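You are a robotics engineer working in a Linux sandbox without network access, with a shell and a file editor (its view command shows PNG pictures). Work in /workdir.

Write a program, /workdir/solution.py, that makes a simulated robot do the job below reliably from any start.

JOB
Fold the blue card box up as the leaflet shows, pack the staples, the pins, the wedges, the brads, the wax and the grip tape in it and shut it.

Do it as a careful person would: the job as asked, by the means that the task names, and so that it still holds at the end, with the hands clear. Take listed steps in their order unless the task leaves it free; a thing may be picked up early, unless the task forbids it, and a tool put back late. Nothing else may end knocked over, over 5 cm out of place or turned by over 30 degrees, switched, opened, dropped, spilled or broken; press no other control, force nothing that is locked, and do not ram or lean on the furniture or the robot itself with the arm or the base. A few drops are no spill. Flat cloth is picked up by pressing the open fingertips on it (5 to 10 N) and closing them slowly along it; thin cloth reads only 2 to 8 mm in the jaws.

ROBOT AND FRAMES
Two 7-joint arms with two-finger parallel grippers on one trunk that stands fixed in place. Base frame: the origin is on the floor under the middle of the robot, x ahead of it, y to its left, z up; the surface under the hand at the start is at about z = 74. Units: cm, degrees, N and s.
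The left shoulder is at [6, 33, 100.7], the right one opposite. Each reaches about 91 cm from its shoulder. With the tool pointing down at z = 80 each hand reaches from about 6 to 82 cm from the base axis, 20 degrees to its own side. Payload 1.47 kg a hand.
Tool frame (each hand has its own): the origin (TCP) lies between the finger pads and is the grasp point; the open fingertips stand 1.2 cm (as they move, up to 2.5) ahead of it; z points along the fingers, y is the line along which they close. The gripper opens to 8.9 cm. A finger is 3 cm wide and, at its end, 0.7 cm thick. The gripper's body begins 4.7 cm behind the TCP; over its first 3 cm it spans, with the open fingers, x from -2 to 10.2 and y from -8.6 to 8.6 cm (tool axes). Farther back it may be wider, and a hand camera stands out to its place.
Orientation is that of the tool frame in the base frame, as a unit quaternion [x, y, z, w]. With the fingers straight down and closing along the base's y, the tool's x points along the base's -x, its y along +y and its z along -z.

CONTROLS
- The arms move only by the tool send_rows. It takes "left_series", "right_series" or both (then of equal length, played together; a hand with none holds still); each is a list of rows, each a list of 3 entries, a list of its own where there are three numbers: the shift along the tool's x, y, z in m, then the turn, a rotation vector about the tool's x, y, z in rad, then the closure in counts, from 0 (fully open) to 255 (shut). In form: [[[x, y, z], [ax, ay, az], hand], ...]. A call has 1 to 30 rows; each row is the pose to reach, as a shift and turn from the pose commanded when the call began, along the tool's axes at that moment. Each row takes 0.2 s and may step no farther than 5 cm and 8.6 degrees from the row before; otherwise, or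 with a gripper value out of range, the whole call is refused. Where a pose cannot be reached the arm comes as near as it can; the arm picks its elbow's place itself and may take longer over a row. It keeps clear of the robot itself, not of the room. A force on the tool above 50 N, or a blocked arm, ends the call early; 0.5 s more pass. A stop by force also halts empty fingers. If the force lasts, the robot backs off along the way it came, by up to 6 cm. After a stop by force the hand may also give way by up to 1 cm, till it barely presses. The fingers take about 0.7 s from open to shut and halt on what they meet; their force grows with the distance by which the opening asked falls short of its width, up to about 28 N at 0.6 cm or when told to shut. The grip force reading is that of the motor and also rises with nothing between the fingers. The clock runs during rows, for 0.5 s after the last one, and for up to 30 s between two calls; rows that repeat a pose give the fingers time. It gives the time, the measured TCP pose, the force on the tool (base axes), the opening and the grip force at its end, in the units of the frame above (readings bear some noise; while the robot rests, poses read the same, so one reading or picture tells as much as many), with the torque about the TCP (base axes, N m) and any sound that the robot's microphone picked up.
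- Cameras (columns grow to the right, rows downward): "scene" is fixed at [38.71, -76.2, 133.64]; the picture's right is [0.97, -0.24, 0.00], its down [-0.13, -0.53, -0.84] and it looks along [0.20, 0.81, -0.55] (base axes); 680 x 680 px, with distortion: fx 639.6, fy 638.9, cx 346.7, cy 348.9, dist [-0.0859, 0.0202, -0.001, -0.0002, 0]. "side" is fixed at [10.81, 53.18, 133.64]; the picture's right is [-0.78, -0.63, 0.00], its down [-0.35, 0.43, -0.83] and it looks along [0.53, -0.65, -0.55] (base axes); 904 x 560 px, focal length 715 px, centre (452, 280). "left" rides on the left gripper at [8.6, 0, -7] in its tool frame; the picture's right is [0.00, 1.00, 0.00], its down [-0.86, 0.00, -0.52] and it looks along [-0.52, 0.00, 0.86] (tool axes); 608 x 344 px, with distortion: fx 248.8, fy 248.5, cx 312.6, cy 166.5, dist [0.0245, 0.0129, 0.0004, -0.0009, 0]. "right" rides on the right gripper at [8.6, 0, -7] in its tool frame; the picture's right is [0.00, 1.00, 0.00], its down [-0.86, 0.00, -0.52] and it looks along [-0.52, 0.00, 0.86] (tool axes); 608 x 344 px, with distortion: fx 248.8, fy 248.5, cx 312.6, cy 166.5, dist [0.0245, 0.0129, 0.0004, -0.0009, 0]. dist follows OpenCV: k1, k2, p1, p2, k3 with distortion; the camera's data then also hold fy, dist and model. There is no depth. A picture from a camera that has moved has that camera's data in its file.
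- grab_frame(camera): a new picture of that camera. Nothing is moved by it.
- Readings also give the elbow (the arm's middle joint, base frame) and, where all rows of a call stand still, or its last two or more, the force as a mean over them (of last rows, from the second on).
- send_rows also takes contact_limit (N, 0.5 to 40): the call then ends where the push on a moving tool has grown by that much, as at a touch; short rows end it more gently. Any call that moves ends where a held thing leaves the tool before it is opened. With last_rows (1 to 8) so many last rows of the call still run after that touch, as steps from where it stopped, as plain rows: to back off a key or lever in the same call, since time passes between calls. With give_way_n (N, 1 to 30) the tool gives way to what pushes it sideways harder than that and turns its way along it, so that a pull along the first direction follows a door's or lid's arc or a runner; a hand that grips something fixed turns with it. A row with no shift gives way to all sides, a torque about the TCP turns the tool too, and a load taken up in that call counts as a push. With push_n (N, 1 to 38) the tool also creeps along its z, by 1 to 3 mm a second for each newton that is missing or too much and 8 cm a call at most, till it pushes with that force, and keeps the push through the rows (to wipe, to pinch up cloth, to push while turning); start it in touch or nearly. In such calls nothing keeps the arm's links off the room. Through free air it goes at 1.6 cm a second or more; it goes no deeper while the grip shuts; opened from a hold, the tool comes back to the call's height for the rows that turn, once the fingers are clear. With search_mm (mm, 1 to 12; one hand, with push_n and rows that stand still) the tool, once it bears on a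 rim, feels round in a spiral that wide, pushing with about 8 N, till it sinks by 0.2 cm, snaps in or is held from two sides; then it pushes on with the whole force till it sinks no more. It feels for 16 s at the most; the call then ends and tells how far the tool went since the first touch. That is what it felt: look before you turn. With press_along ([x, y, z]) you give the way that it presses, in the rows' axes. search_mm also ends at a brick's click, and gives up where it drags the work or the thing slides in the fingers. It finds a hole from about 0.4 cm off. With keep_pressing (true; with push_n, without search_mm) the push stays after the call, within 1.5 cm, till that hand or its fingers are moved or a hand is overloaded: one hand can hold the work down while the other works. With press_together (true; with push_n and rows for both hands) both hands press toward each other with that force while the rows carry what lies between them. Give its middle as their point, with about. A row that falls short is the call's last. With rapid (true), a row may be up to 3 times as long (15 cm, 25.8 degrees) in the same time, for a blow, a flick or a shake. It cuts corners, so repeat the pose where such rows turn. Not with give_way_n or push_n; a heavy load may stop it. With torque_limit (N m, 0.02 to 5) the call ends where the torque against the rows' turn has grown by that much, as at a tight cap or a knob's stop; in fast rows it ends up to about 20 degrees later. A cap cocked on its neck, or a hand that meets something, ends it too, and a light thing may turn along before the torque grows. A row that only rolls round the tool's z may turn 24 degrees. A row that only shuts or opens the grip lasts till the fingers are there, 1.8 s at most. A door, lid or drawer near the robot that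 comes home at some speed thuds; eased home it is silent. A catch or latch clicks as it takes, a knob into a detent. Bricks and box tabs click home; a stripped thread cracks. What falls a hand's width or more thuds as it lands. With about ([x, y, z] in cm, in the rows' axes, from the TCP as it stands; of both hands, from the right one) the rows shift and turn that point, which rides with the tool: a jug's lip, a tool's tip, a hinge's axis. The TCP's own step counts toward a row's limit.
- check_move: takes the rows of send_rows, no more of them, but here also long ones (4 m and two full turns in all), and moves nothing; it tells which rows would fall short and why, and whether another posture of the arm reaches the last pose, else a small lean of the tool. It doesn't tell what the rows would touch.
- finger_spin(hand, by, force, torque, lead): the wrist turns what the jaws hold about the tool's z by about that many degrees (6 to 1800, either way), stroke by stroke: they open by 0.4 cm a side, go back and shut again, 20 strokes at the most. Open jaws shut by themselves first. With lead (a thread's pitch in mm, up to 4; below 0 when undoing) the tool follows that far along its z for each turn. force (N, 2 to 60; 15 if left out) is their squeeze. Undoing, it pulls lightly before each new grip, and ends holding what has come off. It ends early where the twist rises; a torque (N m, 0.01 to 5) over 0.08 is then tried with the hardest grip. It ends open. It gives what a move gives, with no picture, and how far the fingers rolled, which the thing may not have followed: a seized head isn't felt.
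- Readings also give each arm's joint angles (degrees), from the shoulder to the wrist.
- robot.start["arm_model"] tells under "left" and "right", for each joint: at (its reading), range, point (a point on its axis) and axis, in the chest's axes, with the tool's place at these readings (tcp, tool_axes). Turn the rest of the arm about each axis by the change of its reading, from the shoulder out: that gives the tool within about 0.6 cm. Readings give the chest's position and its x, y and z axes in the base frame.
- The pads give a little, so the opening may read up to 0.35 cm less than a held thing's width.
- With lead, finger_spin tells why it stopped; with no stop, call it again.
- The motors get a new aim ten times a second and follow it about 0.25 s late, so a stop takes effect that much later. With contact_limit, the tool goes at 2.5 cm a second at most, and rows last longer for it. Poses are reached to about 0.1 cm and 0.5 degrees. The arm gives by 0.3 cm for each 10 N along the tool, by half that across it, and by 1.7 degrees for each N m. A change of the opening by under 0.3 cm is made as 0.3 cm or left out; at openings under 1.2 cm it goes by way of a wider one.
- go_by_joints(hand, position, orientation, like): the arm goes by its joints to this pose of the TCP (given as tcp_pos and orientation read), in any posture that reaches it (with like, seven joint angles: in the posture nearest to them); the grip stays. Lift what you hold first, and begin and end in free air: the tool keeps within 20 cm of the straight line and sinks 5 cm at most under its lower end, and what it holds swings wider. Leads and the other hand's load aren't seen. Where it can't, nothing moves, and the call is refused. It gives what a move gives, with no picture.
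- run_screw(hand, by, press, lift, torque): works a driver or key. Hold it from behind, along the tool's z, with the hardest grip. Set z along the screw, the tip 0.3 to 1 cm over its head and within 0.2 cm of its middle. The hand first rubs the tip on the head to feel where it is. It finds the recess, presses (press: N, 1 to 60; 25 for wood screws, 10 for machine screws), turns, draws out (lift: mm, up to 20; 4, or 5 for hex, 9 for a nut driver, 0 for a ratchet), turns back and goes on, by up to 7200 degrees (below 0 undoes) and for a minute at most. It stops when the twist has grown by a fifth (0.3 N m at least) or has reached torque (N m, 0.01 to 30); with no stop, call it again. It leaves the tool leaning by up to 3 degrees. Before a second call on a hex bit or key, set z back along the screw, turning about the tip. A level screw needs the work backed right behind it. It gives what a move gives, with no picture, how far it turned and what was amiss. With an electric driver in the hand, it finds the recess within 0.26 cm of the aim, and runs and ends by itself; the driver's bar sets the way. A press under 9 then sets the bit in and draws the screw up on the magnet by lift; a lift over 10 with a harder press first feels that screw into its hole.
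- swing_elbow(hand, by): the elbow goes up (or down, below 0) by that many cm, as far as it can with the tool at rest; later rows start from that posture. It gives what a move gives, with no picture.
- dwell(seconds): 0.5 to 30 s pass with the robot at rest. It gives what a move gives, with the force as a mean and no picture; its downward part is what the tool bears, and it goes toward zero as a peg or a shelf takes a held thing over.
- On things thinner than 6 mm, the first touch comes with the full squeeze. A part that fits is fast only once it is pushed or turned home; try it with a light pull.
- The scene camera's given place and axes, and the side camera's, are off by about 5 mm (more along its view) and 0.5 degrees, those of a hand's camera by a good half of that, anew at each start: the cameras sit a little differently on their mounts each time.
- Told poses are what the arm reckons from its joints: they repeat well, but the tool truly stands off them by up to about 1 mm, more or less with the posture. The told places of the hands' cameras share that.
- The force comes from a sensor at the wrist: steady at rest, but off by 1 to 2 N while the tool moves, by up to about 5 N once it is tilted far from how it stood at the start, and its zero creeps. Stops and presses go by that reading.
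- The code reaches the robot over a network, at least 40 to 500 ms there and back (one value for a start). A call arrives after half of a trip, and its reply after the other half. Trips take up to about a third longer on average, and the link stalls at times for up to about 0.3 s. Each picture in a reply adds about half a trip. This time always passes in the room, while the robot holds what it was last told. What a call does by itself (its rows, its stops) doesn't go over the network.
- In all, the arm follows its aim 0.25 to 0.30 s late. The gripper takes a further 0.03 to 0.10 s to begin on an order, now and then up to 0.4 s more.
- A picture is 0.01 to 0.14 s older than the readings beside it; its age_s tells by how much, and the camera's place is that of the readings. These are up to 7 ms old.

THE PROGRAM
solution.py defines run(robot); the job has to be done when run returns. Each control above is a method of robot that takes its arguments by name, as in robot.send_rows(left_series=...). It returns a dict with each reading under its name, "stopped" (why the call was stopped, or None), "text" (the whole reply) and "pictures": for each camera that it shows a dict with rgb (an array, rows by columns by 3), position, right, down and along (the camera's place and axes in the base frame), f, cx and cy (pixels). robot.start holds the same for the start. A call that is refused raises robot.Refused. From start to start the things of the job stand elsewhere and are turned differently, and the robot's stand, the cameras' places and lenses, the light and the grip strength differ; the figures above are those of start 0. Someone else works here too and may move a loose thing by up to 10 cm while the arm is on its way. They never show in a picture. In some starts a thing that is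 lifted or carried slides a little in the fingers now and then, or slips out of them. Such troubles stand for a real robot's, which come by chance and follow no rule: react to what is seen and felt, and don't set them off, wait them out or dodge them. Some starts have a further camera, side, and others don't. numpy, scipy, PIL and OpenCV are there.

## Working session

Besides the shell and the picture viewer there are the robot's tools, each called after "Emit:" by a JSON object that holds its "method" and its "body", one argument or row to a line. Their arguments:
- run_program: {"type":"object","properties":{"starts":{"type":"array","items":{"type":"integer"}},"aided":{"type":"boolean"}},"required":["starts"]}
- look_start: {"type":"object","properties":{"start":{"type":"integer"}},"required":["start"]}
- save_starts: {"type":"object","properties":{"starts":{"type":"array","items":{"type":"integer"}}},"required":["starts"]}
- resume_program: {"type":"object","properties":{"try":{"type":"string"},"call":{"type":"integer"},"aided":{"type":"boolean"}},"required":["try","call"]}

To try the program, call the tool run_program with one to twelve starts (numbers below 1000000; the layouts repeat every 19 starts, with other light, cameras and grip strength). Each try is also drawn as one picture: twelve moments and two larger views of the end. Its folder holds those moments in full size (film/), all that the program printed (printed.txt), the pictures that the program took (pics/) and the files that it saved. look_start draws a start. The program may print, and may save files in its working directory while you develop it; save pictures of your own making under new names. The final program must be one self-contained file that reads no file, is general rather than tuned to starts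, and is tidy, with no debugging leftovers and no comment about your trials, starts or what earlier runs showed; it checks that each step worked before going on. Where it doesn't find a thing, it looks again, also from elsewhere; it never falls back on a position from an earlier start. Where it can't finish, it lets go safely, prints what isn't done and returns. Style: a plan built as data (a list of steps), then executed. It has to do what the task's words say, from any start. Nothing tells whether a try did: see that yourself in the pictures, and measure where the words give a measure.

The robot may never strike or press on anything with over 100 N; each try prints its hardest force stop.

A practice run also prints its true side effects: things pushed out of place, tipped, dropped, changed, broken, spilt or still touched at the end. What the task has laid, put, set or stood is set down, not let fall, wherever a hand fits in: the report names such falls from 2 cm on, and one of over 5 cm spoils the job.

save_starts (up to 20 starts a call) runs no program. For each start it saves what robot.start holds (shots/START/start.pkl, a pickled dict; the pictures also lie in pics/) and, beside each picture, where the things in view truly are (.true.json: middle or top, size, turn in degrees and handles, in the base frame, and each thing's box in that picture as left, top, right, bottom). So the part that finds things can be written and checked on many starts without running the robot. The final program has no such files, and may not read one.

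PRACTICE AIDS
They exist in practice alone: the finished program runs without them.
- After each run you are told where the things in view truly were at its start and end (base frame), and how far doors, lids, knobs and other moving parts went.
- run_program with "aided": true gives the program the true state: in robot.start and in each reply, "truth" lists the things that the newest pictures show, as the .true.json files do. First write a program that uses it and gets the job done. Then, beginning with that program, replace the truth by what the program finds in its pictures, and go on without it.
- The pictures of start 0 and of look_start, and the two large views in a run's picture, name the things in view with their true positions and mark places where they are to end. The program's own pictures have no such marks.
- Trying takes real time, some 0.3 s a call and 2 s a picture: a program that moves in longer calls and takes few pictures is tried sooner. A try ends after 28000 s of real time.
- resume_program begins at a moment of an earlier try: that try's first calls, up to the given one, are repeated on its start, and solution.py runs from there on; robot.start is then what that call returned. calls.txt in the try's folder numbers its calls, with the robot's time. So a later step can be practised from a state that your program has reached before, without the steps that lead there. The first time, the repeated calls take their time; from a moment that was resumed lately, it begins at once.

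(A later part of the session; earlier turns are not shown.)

Emit:
{"method": "run_program", "body": {
  "starts": [0,3,8,10,11,13,14,18],
  "aided": true
}}

```text
start 0: the program ran to its end; ended at 21 s after 11 calls; force stops 0; side effects: none; picture: runs/033_start0/film.png
truly, at the start (base frame, cm): blue card box middle [51.8, -9.8, 74.1], turned -82.0 degrees; staples middle [46.5, 16.9, 74.9], turned 155.0 degrees; blue card box inside top [52.0, -9.8, 74.3], turned -82.0 degrees; pins middle [55.9, -28.4, 74.9], turned 24.0 degrees; wedges middle [54.8, 11.3, 74.9], turned -66.0 degrees; brads middle [67.8, -27.7, 74.9], turned -109.0 degrees; wax middle [36.3, 7.8, 74.9], turned -33.0 degrees; grip tape middle [68.8, 13.6, 74.9], turned -176.0 degrees; blue card box left side middle [50.2, 1.2, 74.1], turned to 0.0 degrees (shut 90.0, open 0.0); blue card box left back ear middle [59.4, 2.5, 74.1], turned to 0.0 degrees (shut 90.0, open 0.0); blue card box left front ear middle [40.8, -0.2, 74.1], turned to -0.0 degrees (shut 90.0, open 0.0); blue card box right front ear middle [44.0, -22.1, 74.1], turned to -0.0 degrees (shut 90.0, open 0.0); blue card box left lid wing middle [68.6, 2.8, 74.1], turned to 0.0 degrees (shut 90.0, open 0.0); blue card box inner wall middle [37.2, -11.9, 74.1], turned to 0.0 degrees (shut 90.0, open 0.0); blue card box wall top middle [39.9, -11.5, 74.1], turned to -0.0 degrees (shut 90.0, open 0.0); blue card box front wall middle [42.6, -11.2, 74.1], turned to -0.0 degrees (shut 90.0, open 0.0)
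truly, at the end (base frame, cm): blue card box middle [51.8, -9.8, 74.1], turned -82.0 degrees; staples middle [46.5, 16.9, 74.9], turned 155.0 degrees; blue card box inside top [52.0, -9.8, 74.3], turned -82.0 degrees; pins middle [55.9, -28.4, 74.9], turned 24.0 degrees; wedges middle [54.8, 11.3, 74.9], turned -66.0 degrees; brads middle [67.8, -27.7, 74.9], turned -109.0 degrees; wax middle [36.3, 7.8, 74.9], turned -33.0 degrees; grip tape middle [68.8, 13.6, 74.9], turned -176.0 degrees; blue card box right side middle [53.4, -20.7, 74.1], turned to 0.0 degrees (shut 90.0, open 0.0); blue card box left side middle [50.2, 1.2, 74.1], turned to 0.0 degrees (shut 90.0, open 0.0); blue card box left back ear middle [59.4, 2.5, 74.1], turned to 0.0 degrees (shut 90.0, open 0.0); blue card box right back ear middle [62.6, -19.4, 74.1], turned to 0.0 degrees (shut 90.0, open 0.0); blue card box right front ear middle [44.0, -22.1, 74.1], turned to -0.0 degrees (shut 90.0, open 0.0); blue card box left front ear middle [40.8, -0.2, 74.1], turned to -0.0 degrees (shut 90.0, open 0.0); blue card box back wall middle [61.1, -8.4, 74.1], turned to -0.0 degrees (shut 90.0, open 0.0); blue card box left lid wing middle [68.6, 2.8, 74.1], turned to 0.0 degrees (shut 90.0, open 0.0)
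truly, parts that move: blue card box left side turns from 90 (shut) to 0 (open) degrees: 0 at the start, 0 to 0 on the way, 0 at the end; blue card box left back ear turns from 90 (shut) to 0 (open) degrees: 0 at the start, 0 to 0 on the way, 0 at the end; blue card box left front ear turns from 90 (shut) to 0 (open) degrees: -0 at the start, -0 to -0 on the way, -0 at the end; blue card box right front ear turns from 90 (shut) to 0 (open) degrees: -0 at the start, -0 to -0 on the way, -0 at the end; blue card box left lid wing turns from 90 (shut) to 0 (open) degrees: 0 at the start, 0 to 0 on the way, 0 at the end; blue card box inner wall turns from 90 (shut) to 0 (open) degrees: 0 at the start, 0 to 0 on the way, 0 at the end; blue card box wall top turns from 90 (shut) to 0 (open) degrees: -0 at the start, -0 to -0 on the way, -0 at the end; blue card box front wall turns from 90 (shut) to 0 (open) degrees: -0 at the start, -0 to -0 on the way, -0 at the end
[[18.1, -29.5, 12.3, 139.1, -13.2, 43.6, 38.0], [-3.78, 35.0, 128.69], [0.9, -32.8, 27.0, 139.6, 0.7, 42.2, 27.4], [-6.0, -30.83, 127.92]]
[[11.7, 11.7, 17.0, 111.0, 7.8, 51.1, 121.9], [16.3, 29.29, 128.4], [-13.3, 11.6, 20.4, 109.6, 9.1, 60.2, 84.1], [16.9, -33.71, 128.4]]
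[[16.9, 5.2, 21.5, 119.9, -30.6, 41.5, 66.7], [12.58, 29.0, 129.41], [-10.9, -6.6, 23.3, 136.1, 0.9, 25.1, 4.1], [7.79, -31.21, 130.38]]

start 3: the program ran to its end; ended at 19 s after 11 calls; force stops 0; side effects: none; picture: runs/033_start3/film.png
truly, at the start (base frame, cm): blue card box middle [45.9, -11.1, 74.1], turned -123.0 degrees; staples middle [31.6, 6.2, 74.9], turned -73.0 degrees; blue card box inside top [46.1, -11.2, 74.3], turned -123.0 degrees; pins middle [35.4, -32.6, 74.9], turned 94.0 degrees; wedges middle [54.2, 9.2, 74.9], turned 93.0 degrees; brads middle [62.6, -38.6, 74.9], turned -114.0 degrees; wax middle [32.0, -40.6, 74.9], turned -112.0 degrees; grip tape middle [47.3, 12.3, 74.9], turned -91.0 degrees; blue card box left front ear middle [43.9, 3.4, 74.1], turned to -0.0 degrees (shut 90.0, open 0.0); stop collar middle [50.5, -48.0, 74.6], turned -90.0 degrees; blue card box right lid wing middle [56.0, -29.4, 74.1], turned to 0.0 degrees (shut 90.0, open 0.0); blue card box left side middle [51.9, -1.7, 74.1], turned to 0.0 degrees (shut 90.0, open 0.0); leather grip middle [42.5, -48.0, 74.9], turned -90.0 degrees; blue card box right back ear middle [47.8, -25.4, 74.1], turned to 0.0 degrees (shut 90.0, open 0.0); cap nut middle [59.0, -47.5, 75.0], turned -90.0 degrees; blue card box front wall middle [38.1, -6.0, 74.1], turned to -0.0 degrees (shut 90.0, open 0.0)
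truly, at the end (base frame, cm): blue card box middle [45.9, -11.1, 74.1], turned -123.0 degrees; staples middle [31.6, 6.2, 74.9], turned -73.0 degrees; blue card box inside top [46.1, -11.2, 74.3], turned -123.0 degrees; pins middle [35.4, -32.6, 74.9], turned 94.0 degrees; wedges middle [54.2, 9.2, 74.9], turned 93.0 degrees; brads middle [62.6, -38.6, 74.9], turned -114.0 degrees; wax middle [32.0, -40.6, 74.9], turned -112.0 degrees; grip tape middle [47.3, 12.3, 74.9], turned -91.0 degrees; blue card box left side middle [51.9, -1.7, 74.1], turned to 0.0 degrees (shut 90.0, open 0.0); blue card box right side middle [39.9, -20.4, 74.1], turned to 0.0 degrees (shut 90.0, open 0.0); blue card box left back ear middle [59.7, -6.8, 74.1], turned to 0.0 degrees (shut 90.0, open 0.0); blue card box right back ear middle [47.8, -25.4, 74.1], turned to 0.0 degrees (shut 90.0, open 0.0); blue card box right front ear middle [32.0, -15.2, 74.1], turned to -0.0 degrees (shut 90.0, open 0.0); blue card box left front ear middle [43.9, 3.4, 74.1], turned to -0.0 degrees (shut 90.0, open 0.0); blue card box back wall middle [53.8, -16.1, 74.1], turned to -0.0 degrees (shut 90.0, open 0.0); blue card box left lid wing middle [66.8, -12.6, 74.1], turned to 0.0 degrees (shut 90.0, open 0.0)
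truly, parts that move: blue card box left front ear turns from 90 (shut) to 0 (open) degrees: -0 at the start, -0 to -0 on the way, -0 at the end; blue card box right lid wing turns from 90 (shut) to 0 (open) degrees: 0 at the start, 0 to 0 on the way, 0 at the end; blue card box left side turns from 90 (shut) to 0 (open) degrees: 0 at the start, 0 to 0 on the way, 0 at the end; blue card box right back ear turns from 90 (shut) to 0 (open) degrees: 0 at the start, 0 to 0 on the way, 0 at the end; blue card box front wall turns from 90 (shut) to 0 (open) degrees: -0 at the start, -0 to -0 on the way, -0 at the end; blue card box right side turns from 90 (shut) to 0 (open) degrees: 0 at the start, 0 to 0 on the way, 0 at the end; blue card box right front ear turns from 90 (shut) to 0 (open) degrees: -0 at the start, -0 to -0 on the way, -0 at the end; blue card box back wall turns from 90 (shut) to 0 (open) degrees: -0 at the start, -0 to -0 on the way, -0 at the end
[[17.0, -29.6, 13.3, 139.1, -12.8, 43.5, 37.6], [-4.0, 34.78, 128.7], [0.7, -32.8, 27.2, 139.4, 0.6, 42.5, 27.4], [-6.0, -30.8, 127.91]]
[[17.8, 29.1, 15.2, 84.8, 5.0, 67.6, 86.5], [23.41, 25.99, 123.77], [-22.0, -30.1, 28.9, 149.1, 29.4, 53.7, 110.7], [-3.01, -26.59, 128.41]]
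[[10.8, 10.8, 25.4, 116.7, -11.2, 29.2, 10.3], [15.49, 28.89, 128.6], [-8.2, -36.7, 33.4, 154.0, -1.4, 43.0, 56.0], [-7.38, -28.09, 126.8]]

start 8: the program ran to its end; ended at 23 s after 11 calls; force stops 0; side effects: none; picture: runs/033_start8/film.png
truly, at the start (base frame, cm): blue card box middle [40.8, 3.9, 74.1], turned -104.0 degrees; staples middle [53.5, 20.8, 74.9], turned 169.0 degrees; blue card box inside top [41.0, 3.9, 74.3], turned -104.0 degrees; pins middle [62.3, -15.8, 74.9], turned -177.0 degrees; wedges middle [30.2, 25.8, 74.9], turned 130.0 degrees; brads middle [45.3, -24.7, 74.9], turned 80.0 degrees; wax middle [50.8, -17.3, 74.9], turned -171.0 degrees; grip tape middle [41.9, 20.8, 74.9], turned -170.0 degrees; blue card box right back ear middle [47.2, -9.0, 74.1], turned to 0.0 degrees (shut 90.0, open 0.0); blue card box right side middle [38.2, -6.8, 74.1], turned to 0.0 degrees (shut 90.0, open 0.0); blue card box left side middle [43.4, 14.7, 74.1], turned to 0.0 degrees (shut 90.0, open 0.0); blue card box right lid wing middle [56.3, -10.2, 74.1], turned to 0.0 degrees (shut 90.0, open 0.0); blue card box left front ear middle [34.2, 16.9, 74.1], turned to -0.0 degrees (shut 90.0, open 0.0); blue card box left back ear middle [52.4, 12.4, 74.1], turned to 0.0 degrees (shut 90.0, open 0.0); blue card box back wall middle [49.9, 1.7, 74.1], turned to -0.0 degrees (shut 90.0, open 0.0); blue card box right front ear middle [29.0, -4.6, 74.1], turned to -0.0 degrees (shut 90.0, open 0.0)
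truly, at the end (base frame, cm): blue card box middle [40.8, 3.9, 74.1], turned -104.0 degrees; staples middle [53.5, 20.8, 74.9], turned 169.0 degrees; blue card box inside top [41.0, 3.9, 74.3], turned -104.0 degrees; pins middle [62.3, -15.8, 74.9], turned -177.0 degrees; wedges middle [30.2, 25.8, 74.9], turned 130.0 degrees; brads middle [45.3, -24.7, 74.9], turned 80.0 degrees; wax middle [50.8, -17.3, 74.9], turned -171.0 degrees; grip tape middle [41.9, 20.8, 74.9], turned -170.0 degrees; blue card box left side middle [43.4, 14.7, 74.1], turned to 0.0 degrees (shut 90.0, open 0.0); blue card box right side middle [38.2, -6.8, 74.1], turned to 0.0 degrees (shut 90.0, open 0.0); blue card box left back ear middle [52.4, 12.4, 74.1], turned to 0.0 degrees (shut 90.0, open 0.0); blue card box right back ear middle [47.2, -9.0, 74.1], turned to 0.0 degrees (shut 90.0, open 0.0); blue card box right front ear middle [29.0, -4.6, 74.1], turned to -0.0 degrees (shut 90.0, open 0.0); blue card box left front ear middle [34.2, 16.9, 74.1], turned to -0.0 degrees (shut 90.0, open 0.0); blue card box back wall middle [49.9, 1.7, 74.1], turned to -0.0 degrees (shut 90.0, open 0.0); blue card box left lid wing middle [61.1, 9.3, 74.1], turned to 0.0 degrees (shut 90.0, open 0.0)
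truly, parts that move: blue card box right back ear turns from 90 (shut) to 0 (open) degrees: 0 at the start, 0 to 0 on the way, 0 at the end; blue card box right side turns from 90 (shut) to 0 (open) degrees: 0 at the start, 0 to 0 on the way, 0 at the end; blue card box left side turns from 90 (shut) to 0 (open) degrees: 0 at the start, 0 to 0 on the way, 0 at the end; blue card box right lid wing turns from 90 (shut) to 0 (open) degrees: 0 at the start, 0 to 0 on the way, 0 at the end; blue card box left front ear turns from 90 (shut) to 0 (open) degrees: -0 at the start, -0 to -0 on the way, -0 at the end; blue card box left back ear turns from 90 (shut) to 0 (open) degrees: 0 at the start, 0 to 0 on the way, 0 at the end; blue card box back wall turns from 90 (shut) to 0 (open) degrees: -0 at the start, -0 to -0 on the way, -0 at the end; blue card box right front ear turns from 90 (shut) to 0 (open) degrees: -0 at the start, -0 to -0 on the way, -0 at the end
[[17.7, -29.5, 12.6, 139.2, -13.0, 43.4, 37.7], [-3.79, 34.9, 128.7], [1.5, -32.7, 26.5, 139.6, 0.2, 42.2, 27.7], [-5.89, -30.99, 127.91]]
[[8.9, -3.4, 6.5, 127.2, 15.0, 56.8, 82.8], [9.32, 31.91, 130.3], [-13.1, -19.8, 40.0, 139.9, 28.6, 51.1, 112.6], [0.8, -28.3, 129.59]]
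[[16.9, -20.6, 7.2, 149.5, -4.1, 26.4, 13.5], [0.6, 34.0, 130.0], [-3.4, -27.1, 45.3, 144.9, -2.3, 40.1, 56.7], [-3.8, -28.69, 128.5]]

start 10: the program ran to its end; ended at 22 s after 11 calls; force stops 0; side effects: none; picture: runs/033_start10/film.png
truly, at the start (base frame, cm): blue card box middle [48.3, 9.0, 74.1], turned -68.0 degrees; staples middle [30.4, 21.2, 74.9], turned -40.0 degrees; blue card box inside top [48.5, 9.0, 74.3], turned -68.0 degrees; pins middle [35.9, -21.2, 74.9], turned -138.0 degrees; wedges middle [40.1, 30.5, 74.9], turned 95.0 degrees; brads middle [53.3, -20.1, 74.9], turned 127.0 degrees; wax middle [62.5, -5.1, 74.9], turned 82.0 degrees; grip tape middle [32.7, 30.4, 74.9], turned -119.0 degrees; blue card box right front ear middle [43.6, -4.8, 74.1], turned to -0.0 degrees (shut 90.0, open 0.0); blue card box right side middle [52.4, -1.3, 74.1], turned to 0.0 degrees (shut 90.0, open 0.0); blue card box front wall middle [39.7, 5.5, 74.1], turned to -0.0 degrees (shut 90.0, open 0.0); blue card box wall top middle [37.1, 4.5, 74.1], turned to 0.0 degrees (shut 90.0, open 0.0); blue card box inner wall middle [34.6, 3.5, 74.1], turned to 0.0 degrees (shut 90.0, open 0.0); leather grip middle [42.5, -28.0, 74.9], turned -90.0 degrees; blue card box right back ear middle [61.0, 2.2, 74.2], turned to 0.0 degrees (shut 90.0, open 0.0); stop collar middle [50.5, -28.0, 74.6], turned -90.0 degrees
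truly, at the end (base frame, cm): blue card box middle [48.3, 9.0, 74.1], turned -68.0 degrees; staples middle [30.4, 21.2, 74.9], turned -40.0 degrees; blue card box inside top [48.5, 9.0, 74.3], turned -68.0 degrees; pins middle [35.9, -21.2, 74.9], turned -138.0 degrees; wedges middle [40.1, 30.5, 74.9], turned 95.0 degrees; brads middle [53.3, -20.1, 74.9], turned 127.0 degrees; wax middle [62.5, -5.1, 74.9], turned 82.0 degrees; grip tape middle [32.7, 30.4, 74.9], turned -119.0 degrees; blue card box right side middle [52.4, -1.3, 74.1], turned to 0.0 degrees (shut 90.0, open 0.0); blue card box left side middle [44.2, 19.3, 74.1], turned to -0.0 degrees (shut 90.0, open 0.0); blue card box right back ear middle [61.0, 2.2, 74.2], turned to 0.0 degrees (shut 90.0, open 0.0); blue card box left back ear middle [52.8, 22.7, 74.2], turned to 0.0 degrees (shut 90.0, open 0.0); blue card box left front ear middle [35.4, 15.7, 74.1], turned to -0.0 degrees (shut 90.0, open 0.0); blue card box right front ear middle [43.6, -4.8, 74.1], turned to -0.0 degrees (shut 90.0, open 0.0); blue card box back wall middle [57.0, 12.4, 74.1], turned to -0.0 degrees (shut 90.0, open 0.0); blue card box right lid wing middle [69.1, 6.5, 74.1], turned to 0.0 degrees (shut 90.0, open 0.0)
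truly, parts that move: blue card box right front ear turns from 90 (shut) to 0 (open) degrees: -0 at the start, -0 to -0 on the way, -0 at the end; blue card box right side turns from 90 (shut) to 0 (open) degrees: 0 at the start, 0 to 0 on the way, 0 at the end; blue card box front wall turns from 90 (shut) to 0 (open) degrees: -0 at the start, -0 to -0 on the way, -0 at the end; blue card box wall top turns from 90 (shut) to 0 (open) degrees: 0 at the start, 0 to 0 on the way, 0 at the end; blue card box inner wall turns from 90 (shut) to 0 (open) degrees: 0 at the start, 0 to 0 on the way, 0 at the end; blue card box right back ear turns from 90 (shut) to 0 (open) degrees: 0 at the start, 0 to 0 on the way, 0 at the end; blue card box left side turns from 90 (shut) to 0 (open) degrees: -0 at the start, -0 to -0 on the way, -0 at the end; blue card box left front ear turns from 90 (shut) to 0 (open) degrees: -0 at the start, -0 to -0 on the way, -0 at the end
[[19.1, -29.5, 11.4, 139.2, -13.8, 43.4, 38.2], [-3.7, 35.32, 128.69], [1.7, -32.5, 26.3, 139.4, -0.1, 42.4, 28.0], [-5.8, -31.01, 127.92]]
[[0.3, -14.0, 8.2, 139.0, 16.1, 49.8, 110.5], [4.0, 32.29, 130.4], [0.2, 26.0, 31.8, 93.3, -1.9, 62.5, 97.9], [22.87, -30.2, 125.09]]
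[[7.0, -23.1, 14.8, 148.5, -19.0, 37.0, 57.3], [-0.91, 32.51, 129.57], [-9.6, 9.8, 43.6, 119.7, -22.2, 30.0, 27.2], [15.21, -30.9, 128.9]]

start 11: the program ran to its end; ended at 19 s after 11 calls; force stops 0; side effects: none; picture: runs/033_start11/film.png
truly, at the start (base frame, cm): blue card box middle [42.3, 1.9, 74.1], turned -58.0 degrees; staples middle [41.0, 20.7, 74.9], turned -61.0 degrees; blue card box inside top [42.5, 2.0, 74.3], turned -58.0 degrees; pins middle [35.8, -26.4, 74.9], turned 158.0 degrees; wedges middle [58.1, 27.9, 74.9], turned 24.0 degrees; brads middle [37.0, -17.5, 74.9], turned 70.0 degrees; wax middle [57.2, -18.7, 74.9], turned -22.0 degrees; grip tape middle [40.1, 29.5, 74.9], turned -24.0 degrees; blue card box left back ear middle [44.3, 16.2, 74.1], turned to 0.0 degrees (shut 90.0, open 0.0); blue card box left side middle [36.4, 11.2, 74.1], turned to 0.0 degrees (shut 90.0, open 0.0); blue card box right front ear middle [40.3, -12.5, 74.1], turned to -0.0 degrees (shut 90.0, open 0.0); blue card box left lid wing middle [52.5, 20.2, 74.1], turned to 0.0 degrees (shut 90.0, open 0.0); blue card box front wall middle [34.5, -3.1, 74.1], turned to -0.0 degrees (shut 90.0, open 0.0); blue card box wall top middle [32.2, -4.6, 74.1], turned to -0.0 degrees (shut 90.0, open 0.0); blue card box inner wall middle [29.9, -6.0, 74.1], turned to 0.0 degrees (shut 90.0, open 0.0); blue card box back wall middle [50.2, 6.9, 74.1], turned to -0.0 degrees (shut 90.0, open 0.0)
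truly, at the end (base frame, cm): blue card box middle [42.3, 1.9, 74.1], turned -58.0 degrees; staples middle [41.0, 20.7, 74.9], turned -61.0 degrees; blue card box inside top [42.5, 2.0, 74.3], turned -58.0 degrees; pins middle [35.8, -26.4, 74.9], turned 158.0 degrees; wedges middle [58.1, 27.9, 74.9], turned 24.0 degrees; brads middle [37.0, -17.5, 74.9], turned 70.0 degrees; wax middle [57.2, -18.7, 74.9], turned -22.0 degrees; grip tape middle [40.1, 29.5, 74.9], turned -24.0 degrees; blue card box left side middle [36.4, 11.2, 74.1], turned to 0.0 degrees (shut 90.0, open 0.0); blue card box right side middle [48.3, -7.4, 74.1], turned to 0.0 degrees (shut 90.0, open 0.0); blue card box left back ear middle [44.3, 16.2, 74.1], turned to 0.0 degrees (shut 90.0, open 0.0); blue card box right back ear middle [56.1, -2.5, 74.1], turned to 0.0 degrees (shut 90.0, open 0.0); blue card box left front ear middle [28.4, 6.1, 74.1], turned to -0.0 degrees (shut 90.0, open 0.0); blue card box right front ear middle [40.3, -12.5, 74.1], turned to -0.0 degrees (shut 90.0, open 0.0); blue card box back wall middle [50.2, 6.9, 74.1], turned to -0.0 degrees (shut 90.0, open 0.0); blue card box left lid wing middle [52.5, 20.2, 74.1], turned to 0.0 degrees (shut 90.0, open 0.0)
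truly, parts that move: blue card box left back ear turns from 90 (shut) to 0 (open) degrees: 0 at the start, 0 to 0 on the way, 0 at the end; blue card box left side turns from 90 (shut) to 0 (open) degrees: 0 at the start, 0 to 0 on the way, 0 at the end; blue card box right front ear turns from 90 (shut) to 0 (open) degrees: -0 at the start, -0 to -0 on the way, -0 at the end; blue card box left lid wing turns from 90 (shut) to 0 (open) degrees: 0 at the start, 0 to 0 on the way, 0 at the end; blue card box front wall turns from 90 (shut) to 0 (open) degrees: -0 at the start, -0 to -0 on the way, -0 at the end; blue card box wall top turns from 90 (shut) to 0 (open) degrees: -0 at the start, -0 to -0 on the way, -0 at the end; blue card box inner wall turns from 90 (shut) to 0 (open) degrees: 0 at the start, 0 to 0 on the way, 0 at the end; blue card box back wall turns from 90 (shut) to 0 (open) degrees: -0 at the start, -0 to -0 on the way, -0 at the end
[[17.0, -29.5, 13.4, 139.1, -12.8, 43.3, 37.7], [-3.9, 34.8, 128.72], [1.3, -32.7, 26.7, 139.5, 0.1, 42.4, 28.0], [-5.9, -30.9, 127.89]]
[[2.0, -29.8, 22.8, 151.0, 24.1, 49.3, 130.5], [-4.4, 31.31, 128.51], [-4.9, 15.1, 30.5, 106.4, 4.7, 62.0, 80.5], [18.2, -31.38, 127.78]]
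[[10.5, -29.0, 31.3, 148.0, -12.2, 49.8, 78.7], [-4.6, 32.22, 128.51], [-5.8, -5.9, 34.5, 134.3, 10.4, 26.2, -11.1], [7.6, -30.21, 130.3]]

start 13: the program ran to its end; ended at 21 s after 11 calls; force stops 0; side effects: none; picture: runs/033_start13/film.png
truly, at the start (base frame, cm): blue card box middle [53.6, -9.6, 74.1], turned -88.0 degrees; staples middle [38.2, 10.7, 74.9], turned 171.0 degrees; blue card box inside top [53.7, -9.6, 74.3], turned -88.0 degrees; pins middle [61.1, -41.8, 74.9], turned -145.0 degrees; wedges middle [36.1, 2.4, 74.9], turned 4.0 degrees; brads middle [61.6, -33.7, 74.9], turned -132.0 degrees; wax middle [52.8, -38.2, 74.9], turned -142.0 degrees; grip tape middle [53.7, 11.7, 74.9], turned 94.0 degrees; blue card box left front ear middle [43.6, 1.1, 74.1], turned to -0.0 degrees (shut 90.0, open 0.0); blue card box right front ear middle [44.5, -21.0, 74.1], turned to -0.0 degrees (shut 90.0, open 0.0); blue card box inner wall middle [38.8, -10.2, 74.1], turned to -0.0 degrees (shut 90.0, open 0.0); blue card box wall top middle [41.5, -10.1, 74.1], turned to -0.0 degrees (shut 90.0, open 0.0); blue card box left side middle [53.1, 1.5, 74.1], turned to -0.0 degrees (shut 90.0, open 0.0); blue card box front wall middle [44.2, -10.0, 74.1], turned to -0.0 degrees (shut 90.0, open 0.0); blue card box right side middle [54.0, -20.7, 74.1], turned to -0.0 degrees (shut 90.0, open 0.0); leather grip middle [47.5, -48.0, 74.9], turned -90.0 degrees
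truly, at the end (base frame, cm): blue card box middle [53.6, -9.6, 74.1], turned -88.0 degrees; staples middle [38.2, 10.7, 74.9], turned 171.0 degrees; blue card box inside top [53.7, -9.6, 74.3], turned -88.0 degrees; pins middle [61.1, -41.8, 74.9], turned -145.0 degrees; wedges middle [36.1, 2.4, 74.9], turned 4.0 degrees; brads middle [61.6, -33.7, 74.9], turned -132.0 degrees; wax middle [52.8, -38.2, 74.9], turned -142.0 degrees; grip tape middle [53.7, 11.7, 74.9], turned 94.0 degrees; blue card box right side middle [54.0, -20.7, 74.1], turned to -0.0 degrees (shut 90.0, open 0.0); blue card box left side middle [53.1, 1.5, 74.1], turned to -0.0 degrees (shut 90.0, open 0.0); blue card box right back ear middle [63.3, -20.3, 74.1], turned to 0.0 degrees (shut 90.0, open 0.0); blue card box left back ear middle [62.4, 1.8, 74.1], turned to 0.0 degrees (shut 90.0, open 0.0); blue card box right front ear middle [44.5, -21.0, 74.1], turned to -0.0 degrees (shut 90.0, open 0.0); blue card box left front ear middle [43.6, 1.1, 74.1], turned to -0.0 degrees (shut 90.0, open 0.0); blue card box back wall middle [62.9, -9.2, 74.1], turned to 0.0 degrees (shut 90.0, open 0.0); blue card box left lid wing middle [71.6, 1.1, 74.1], turned to 0.0 degrees (shut 90.0, open 0.0)
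truly, parts that move: blue card box left front ear turns from 90 (shut) to 0 (open) degrees: -0 at the start, -0 to -0 on the way, -0 at the end; blue card box right front ear turns from 90 (shut) to 0 (open) degrees: -0 at the start, -0 to -0 on the way, -0 at the end; blue card box inner wall turns from 90 (shut) to 0 (open) degrees: -0 at the start, -0 to -0 on the way, -0 at the end; blue card box wall top turns from 90 (shut) to 0 (open) degrees: -0 at the start, -0 to -0 on the way, -0 at the end; blue card box left side turns from 90 (shut) to 0 (open) degrees: -0 at the start, -0 to -0 on the way, -0 at the end; blue card box front wall turns from 90 (shut) to 0 (open) degrees: -0 at the start, -0 to -0 on the way, -0 at the end; blue card box right side turns from 90 (shut) to 0 (open) degrees: -0 at the start, -0 to -0 on the way, -0 at the end; blue card box right back ear turns from 90 (shut) to 0 (open) degrees: 0 at the start, 0 to 0 on the way, 0 at the end
[[16.8, -29.7, 13.5, 139.3, -12.3, 43.2, 37.2], [-3.99, 34.79, 128.69], [1.1, -32.7, 26.9, 139.4, 0.3, 42.5, 27.6], [-5.89, -30.79, 127.9]]
[[11.8, 17.9, 15.6, 102.4, 6.9, 54.9, 114.8], [19.19, 28.81, 126.99], [-13.9, 11.1, 20.7, 110.7, 9.3, 58.3, 89.5], [16.6, -33.71, 128.49]]
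[[15.6, 8.7, 19.8, 116.6, -29.2, 38.1, 57.4], [14.49, 28.82, 128.88], [-11.4, -5.5, 24.0, 134.8, -5.3, 25.6, 15.2], [8.32, -31.32, 130.3]]

start 14: the program ran to its end; ended at 24 s after 11 calls; force stops 0; side effects: none; picture: runs/033_start14/film.png
truly, at the start (base frame, cm): blue card box middle [50.2, -0.8, 74.1], turned -64.0 degrees; staples middle [54.9, 21.2, 74.9], turned 173.0 degrees; blue card box inside top [50.4, -0.7, 74.3], turned -64.0 degrees; pins middle [52.3, -23.0, 74.9], turned -127.0 degrees; wedges middle [44.4, 15.8, 74.9], turned -30.0 degrees; brads middle [39.8, -18.0, 74.9], turned 57.0 degrees; wax middle [43.6, -34.3, 74.9], turned 119.0 degrees; grip tape middle [45.1, 23.2, 74.9], turned -147.0 degrees; blue card box left side middle [45.4, 9.2, 74.1], turned to 0.0 degrees (shut 90.0, open 0.0); blue card box left back ear middle [53.8, 13.2, 74.1], turned to 0.0 degrees (shut 90.0, open 0.0); blue card box left front ear middle [36.9, 5.1, 74.1], turned to -0.0 degrees (shut 90.0, open 0.0); blue card box right front ear middle [46.4, -14.8, 74.1], turned to -0.0 degrees (shut 90.0, open 0.0); blue card box inner wall middle [36.9, -7.2, 74.1], turned to -0.0 degrees (shut 90.0, open 0.0); blue card box wall top middle [39.3, -6.0, 74.1], turned to -0.0 degrees (shut 90.0, open 0.0); blue card box front wall middle [41.8, -4.8, 74.1], turned to -0.0 degrees (shut 90.0, open 0.0); blue card box back wall middle [58.6, 3.3, 74.1], turned to -0.0 degrees (shut 90.0, open 0.0)
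truly, at the end (base frame, cm): blue card box middle [50.2, -0.8, 74.1], turned -64.0 degrees; staples middle [54.9, 21.2, 74.9], turned 173.0 degrees; blue card box inside top [50.4, -0.7, 74.3], turned -64.0 degrees; pins middle [52.3, -23.0, 74.9], turned -127.0 degrees; wedges middle [44.4, 15.8, 74.9], turned -30.0 degrees; brads middle [39.8, -18.0, 74.9], turned 57.0 degrees; wax middle [43.6, -34.3, 74.9], turned 119.0 degrees; grip tape middle [45.1, 23.2, 74.9], turned -147.0 degrees; blue card box right side middle [55.0, -10.8, 74.1], turned to 0.0 degrees (shut 90.0, open 0.0); blue card box left side middle [45.4, 9.2, 74.1], turned to 0.0 degrees (shut 90.0, open 0.0); blue card box right back ear middle [63.3, -6.7, 74.1], turned to 0.0 degrees (shut 90.0, open 0.0); blue card box left back ear middle [53.8, 13.2, 74.1], turned to 0.0 degrees (shut 90.0, open 0.0); blue card box left front ear middle [36.9, 5.1, 74.1], turned to -0.0 degrees (shut 90.0, open 0.0); blue card box right front ear middle [46.4, -14.8, 74.1], turned to -0.0 degrees (shut 90.0, open 0.0); blue card box back wall middle [58.6, 3.3, 74.1], turned to -0.0 degrees (shut 90.0, open 0.0); blue card box right lid wing middle [71.1, -1.8, 74.1], turned to 0.0 degrees (shut 90.0, open 0.0)
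truly, parts that move: blue card box left side turns from 90 (shut) to 0 (open) degrees: 0 at the start, 0 to 0 on the way, 0 at the end; blue card box left back ear turns from 90 (shut) to 0 (open) degrees: 0 at the start, 0 to 0 on the way, 0 at the end; blue card box left front ear turns from 90 (shut) to 0 (open) degrees: -0 at the start, -0 to -0 on the way, -0 at the end; blue card box right front ear turns from 90 (shut) to 0 (open) degrees: -0 at the start, -0 to -0 on the way, -0 at the end; blue card box inner wall turns from 90 (shut) to 0 (open) degrees: -0 at the start, -0 to -0 on the way, -0 at the end; blue card box wall top turns from 90 (shut) to 0 (open) degrees: -0 at the start, -0 to -0 on the way, -0 at the end; blue card box front wall turns from 90 (shut) to 0 (open) degrees: -0 at the start, -0 to -0 on the way, -0 at the end; blue card box back wall turns from 90 (shut) to 0 (open) degrees: -0 at the start, -0 to -0 on the way, -0 at the end
[[10.1, -30.6, 19.2, 139.4, -7.3, 42.7, 33.4], [-4.8, 33.19, 128.42], [1.3, -32.6, 26.7, 139.5, 0.3, 42.3, 27.7], [-5.91, -30.91, 127.9]]
[[-7.5, -8.6, 29.5, 133.5, 16.9, 46.1, 127.1], [6.49, 30.51, 130.39], [-4.8, 24.1, 25.9, 93.9, 1.6, 65.7, 82.4], [22.4, -32.09, 125.5]]
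[[-1.0, -11.4, 35.7, 134.9, -22.0, 43.9, 75.3], [4.4, 29.92, 130.3], [-14.1, 4.3, 36.6, 125.0, -1.9, 26.7, -2.8], [13.0, -31.5, 129.6]]

start 18: the program ran to its end; ended at 18 s after 11 calls; force stops 0; side effects: none; picture: runs/033_start18/film.png
truly, at the start (base frame, cm): blue card box middle [35.9, 5.8, 74.1], turned -81.0 degrees; staples middle [65.2, 27.6, 74.9], turned -96.0 degrees; blue card box inside top [36.1, 5.9, 74.3], turned -81.0 degrees; pins middle [24.7, -12.1, 74.9], turned 166.0 degrees; wedges middle [45.4, 32.0, 74.9], turned 92.0 degrees; brads middle [38.1, -12.4, 74.9], turned 160.0 degrees; wax middle [51.5, -9.4, 74.9], turned -179.0 degrees; grip tape middle [25.8, 34.4, 74.9], turned 151.0 degrees; blue card box right side middle [37.7, -5.1, 74.1], turned to 0.0 degrees (shut 90.0, open 0.0); blue card box right back ear middle [46.8, -3.5, 74.1], turned to 0.0 degrees (shut 90.0, open 0.0); blue card box left back ear middle [43.2, 18.3, 74.1], turned to 0.0 degrees (shut 90.0, open 0.0); blue card box right front ear middle [28.3, -6.6, 74.1], turned to -0.0 degrees (shut 90.0, open 0.0); blue card box left side middle [34.1, 16.8, 74.1], turned to 0.0 degrees (shut 90.0, open 0.0); blue card box back wall middle [45.1, 7.4, 74.1], turned to -0.0 degrees (shut 90.0, open 0.0); blue card box left lid wing middle [52.4, 18.7, 74.1], turned to 0.0 degrees (shut 90.0, open 0.0); blue card box front wall middle [26.7, 4.3, 74.1], turned to -0.0 degrees (shut 90.0, open 0.0)
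truly, at the end (base frame, cm): blue card box middle [35.9, 5.8, 74.1], turned -81.0 degrees; staples middle [65.2, 27.6, 74.9], turned -96.0 degrees; blue card box inside top [36.1, 5.9, 74.3], turned -81.0 degrees; pins middle [24.7, -12.1, 74.9], turned 166.0 degrees; wedges middle [45.4, 32.0, 74.9], turned 92.0 degrees; brads middle [38.1, -12.4, 74.9], turned 160.0 degrees; wax middle [51.5, -9.4, 74.9], turned -179.0 degrees; grip tape middle [25.8, 34.4, 74.9], turned 151.0 degrees; blue card box right side middle [37.7, -5.1, 74.1], turned to 0.0 degrees (shut 90.0, open 0.0); blue card box left side middle [34.1, 16.8, 74.1], turned to 0.0 degrees (shut 90.0, open 0.0); blue card box left back ear middle [43.2, 18.3, 74.1], turned to 0.0 degrees (shut 90.0, open 0.0); blue card box right back ear middle [46.8, -3.5, 74.1], turned to 0.0 degrees (shut 90.0, open 0.0); blue card box right front ear middle [28.3, -6.6, 74.1], turned to -0.0 degrees (shut 90.0, open 0.0); blue card box left front ear middle [24.7, 15.2, 74.1], turned to -0.0 degrees (shut 90.0, open 0.0); blue card box back wall middle [45.1, 7.4, 74.1], turned to -0.0 degrees (shut 90.0, open 0.0); blue card box left lid wing middle [52.4, 18.7, 74.1], turned to 0.0 degrees (shut 90.0, open 0.0)
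truly, parts that move: blue card box right side turns from 90 (shut) to 0 (open) degrees: 0 at the start, 0 to 0 on the way, 0 at the end; blue card box right back ear turns from 90 (shut) to 0 (open) degrees: 0 at the start, 0 to 0 on the way, 0 at the end; blue card box left back ear turns from 90 (shut) to 0 (open) degrees: 0 at the start, 0 to 0 on the way, 0 at the end; blue card box right front ear turns from 90 (shut) to 0 (open) degrees: -0 at the start, -0 to -0 on the way, -0 at the end; blue card box left side turns from 90 (shut) to 0 (open) degrees: 0 at the start, 0 to 0 on the way, 0 at the end; blue card box back wall turns from 90 (shut) to 0 (open) degrees: -0 at the start, -0 to -0 on the way, -0 at the end; blue card box left lid wing turns from 90 (shut) to 0 (open) degrees: 0 at the start, 0 to 0 on the way, 0 at the end; blue card box front wall turns from 90 (shut) to 0 (open) degrees: -0 at the start, -0 to -0 on the way, -0 at the end
[[18.3, -29.5, 12.2, 139.1, -13.3, 43.6, 38.1], [-3.77, 35.11, 128.71], [2.7, -32.4, 25.6, 139.7, -1.1, 42.1, 28.8], [-5.8, -31.31, 127.99]]
[[4.4, -30.2, 10.8, 151.6, 20.1, 55.0, 101.8], [-4.3, 32.81, 128.6], [-6.7, -10.0, 36.0, 132.7, 21.5, 53.1, 97.3], [5.51, -29.82, 130.3]]
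[[19.4, -43.4, 14.3, 162.2, -9.3, 41.5, 46.5], [-9.89, 37.2, 125.51], [5.2, -24.5, 36.7, 147.7, 2.0, 31.0, 31.6], [-2.6, -30.6, 129.09]]
```

```bash
ls /workdir/runs | tail -9
```

```text
032_start17
033_start0
033_start10
033_start11
033_start13
033_start14
033_start18
033_start3
033_start8
```

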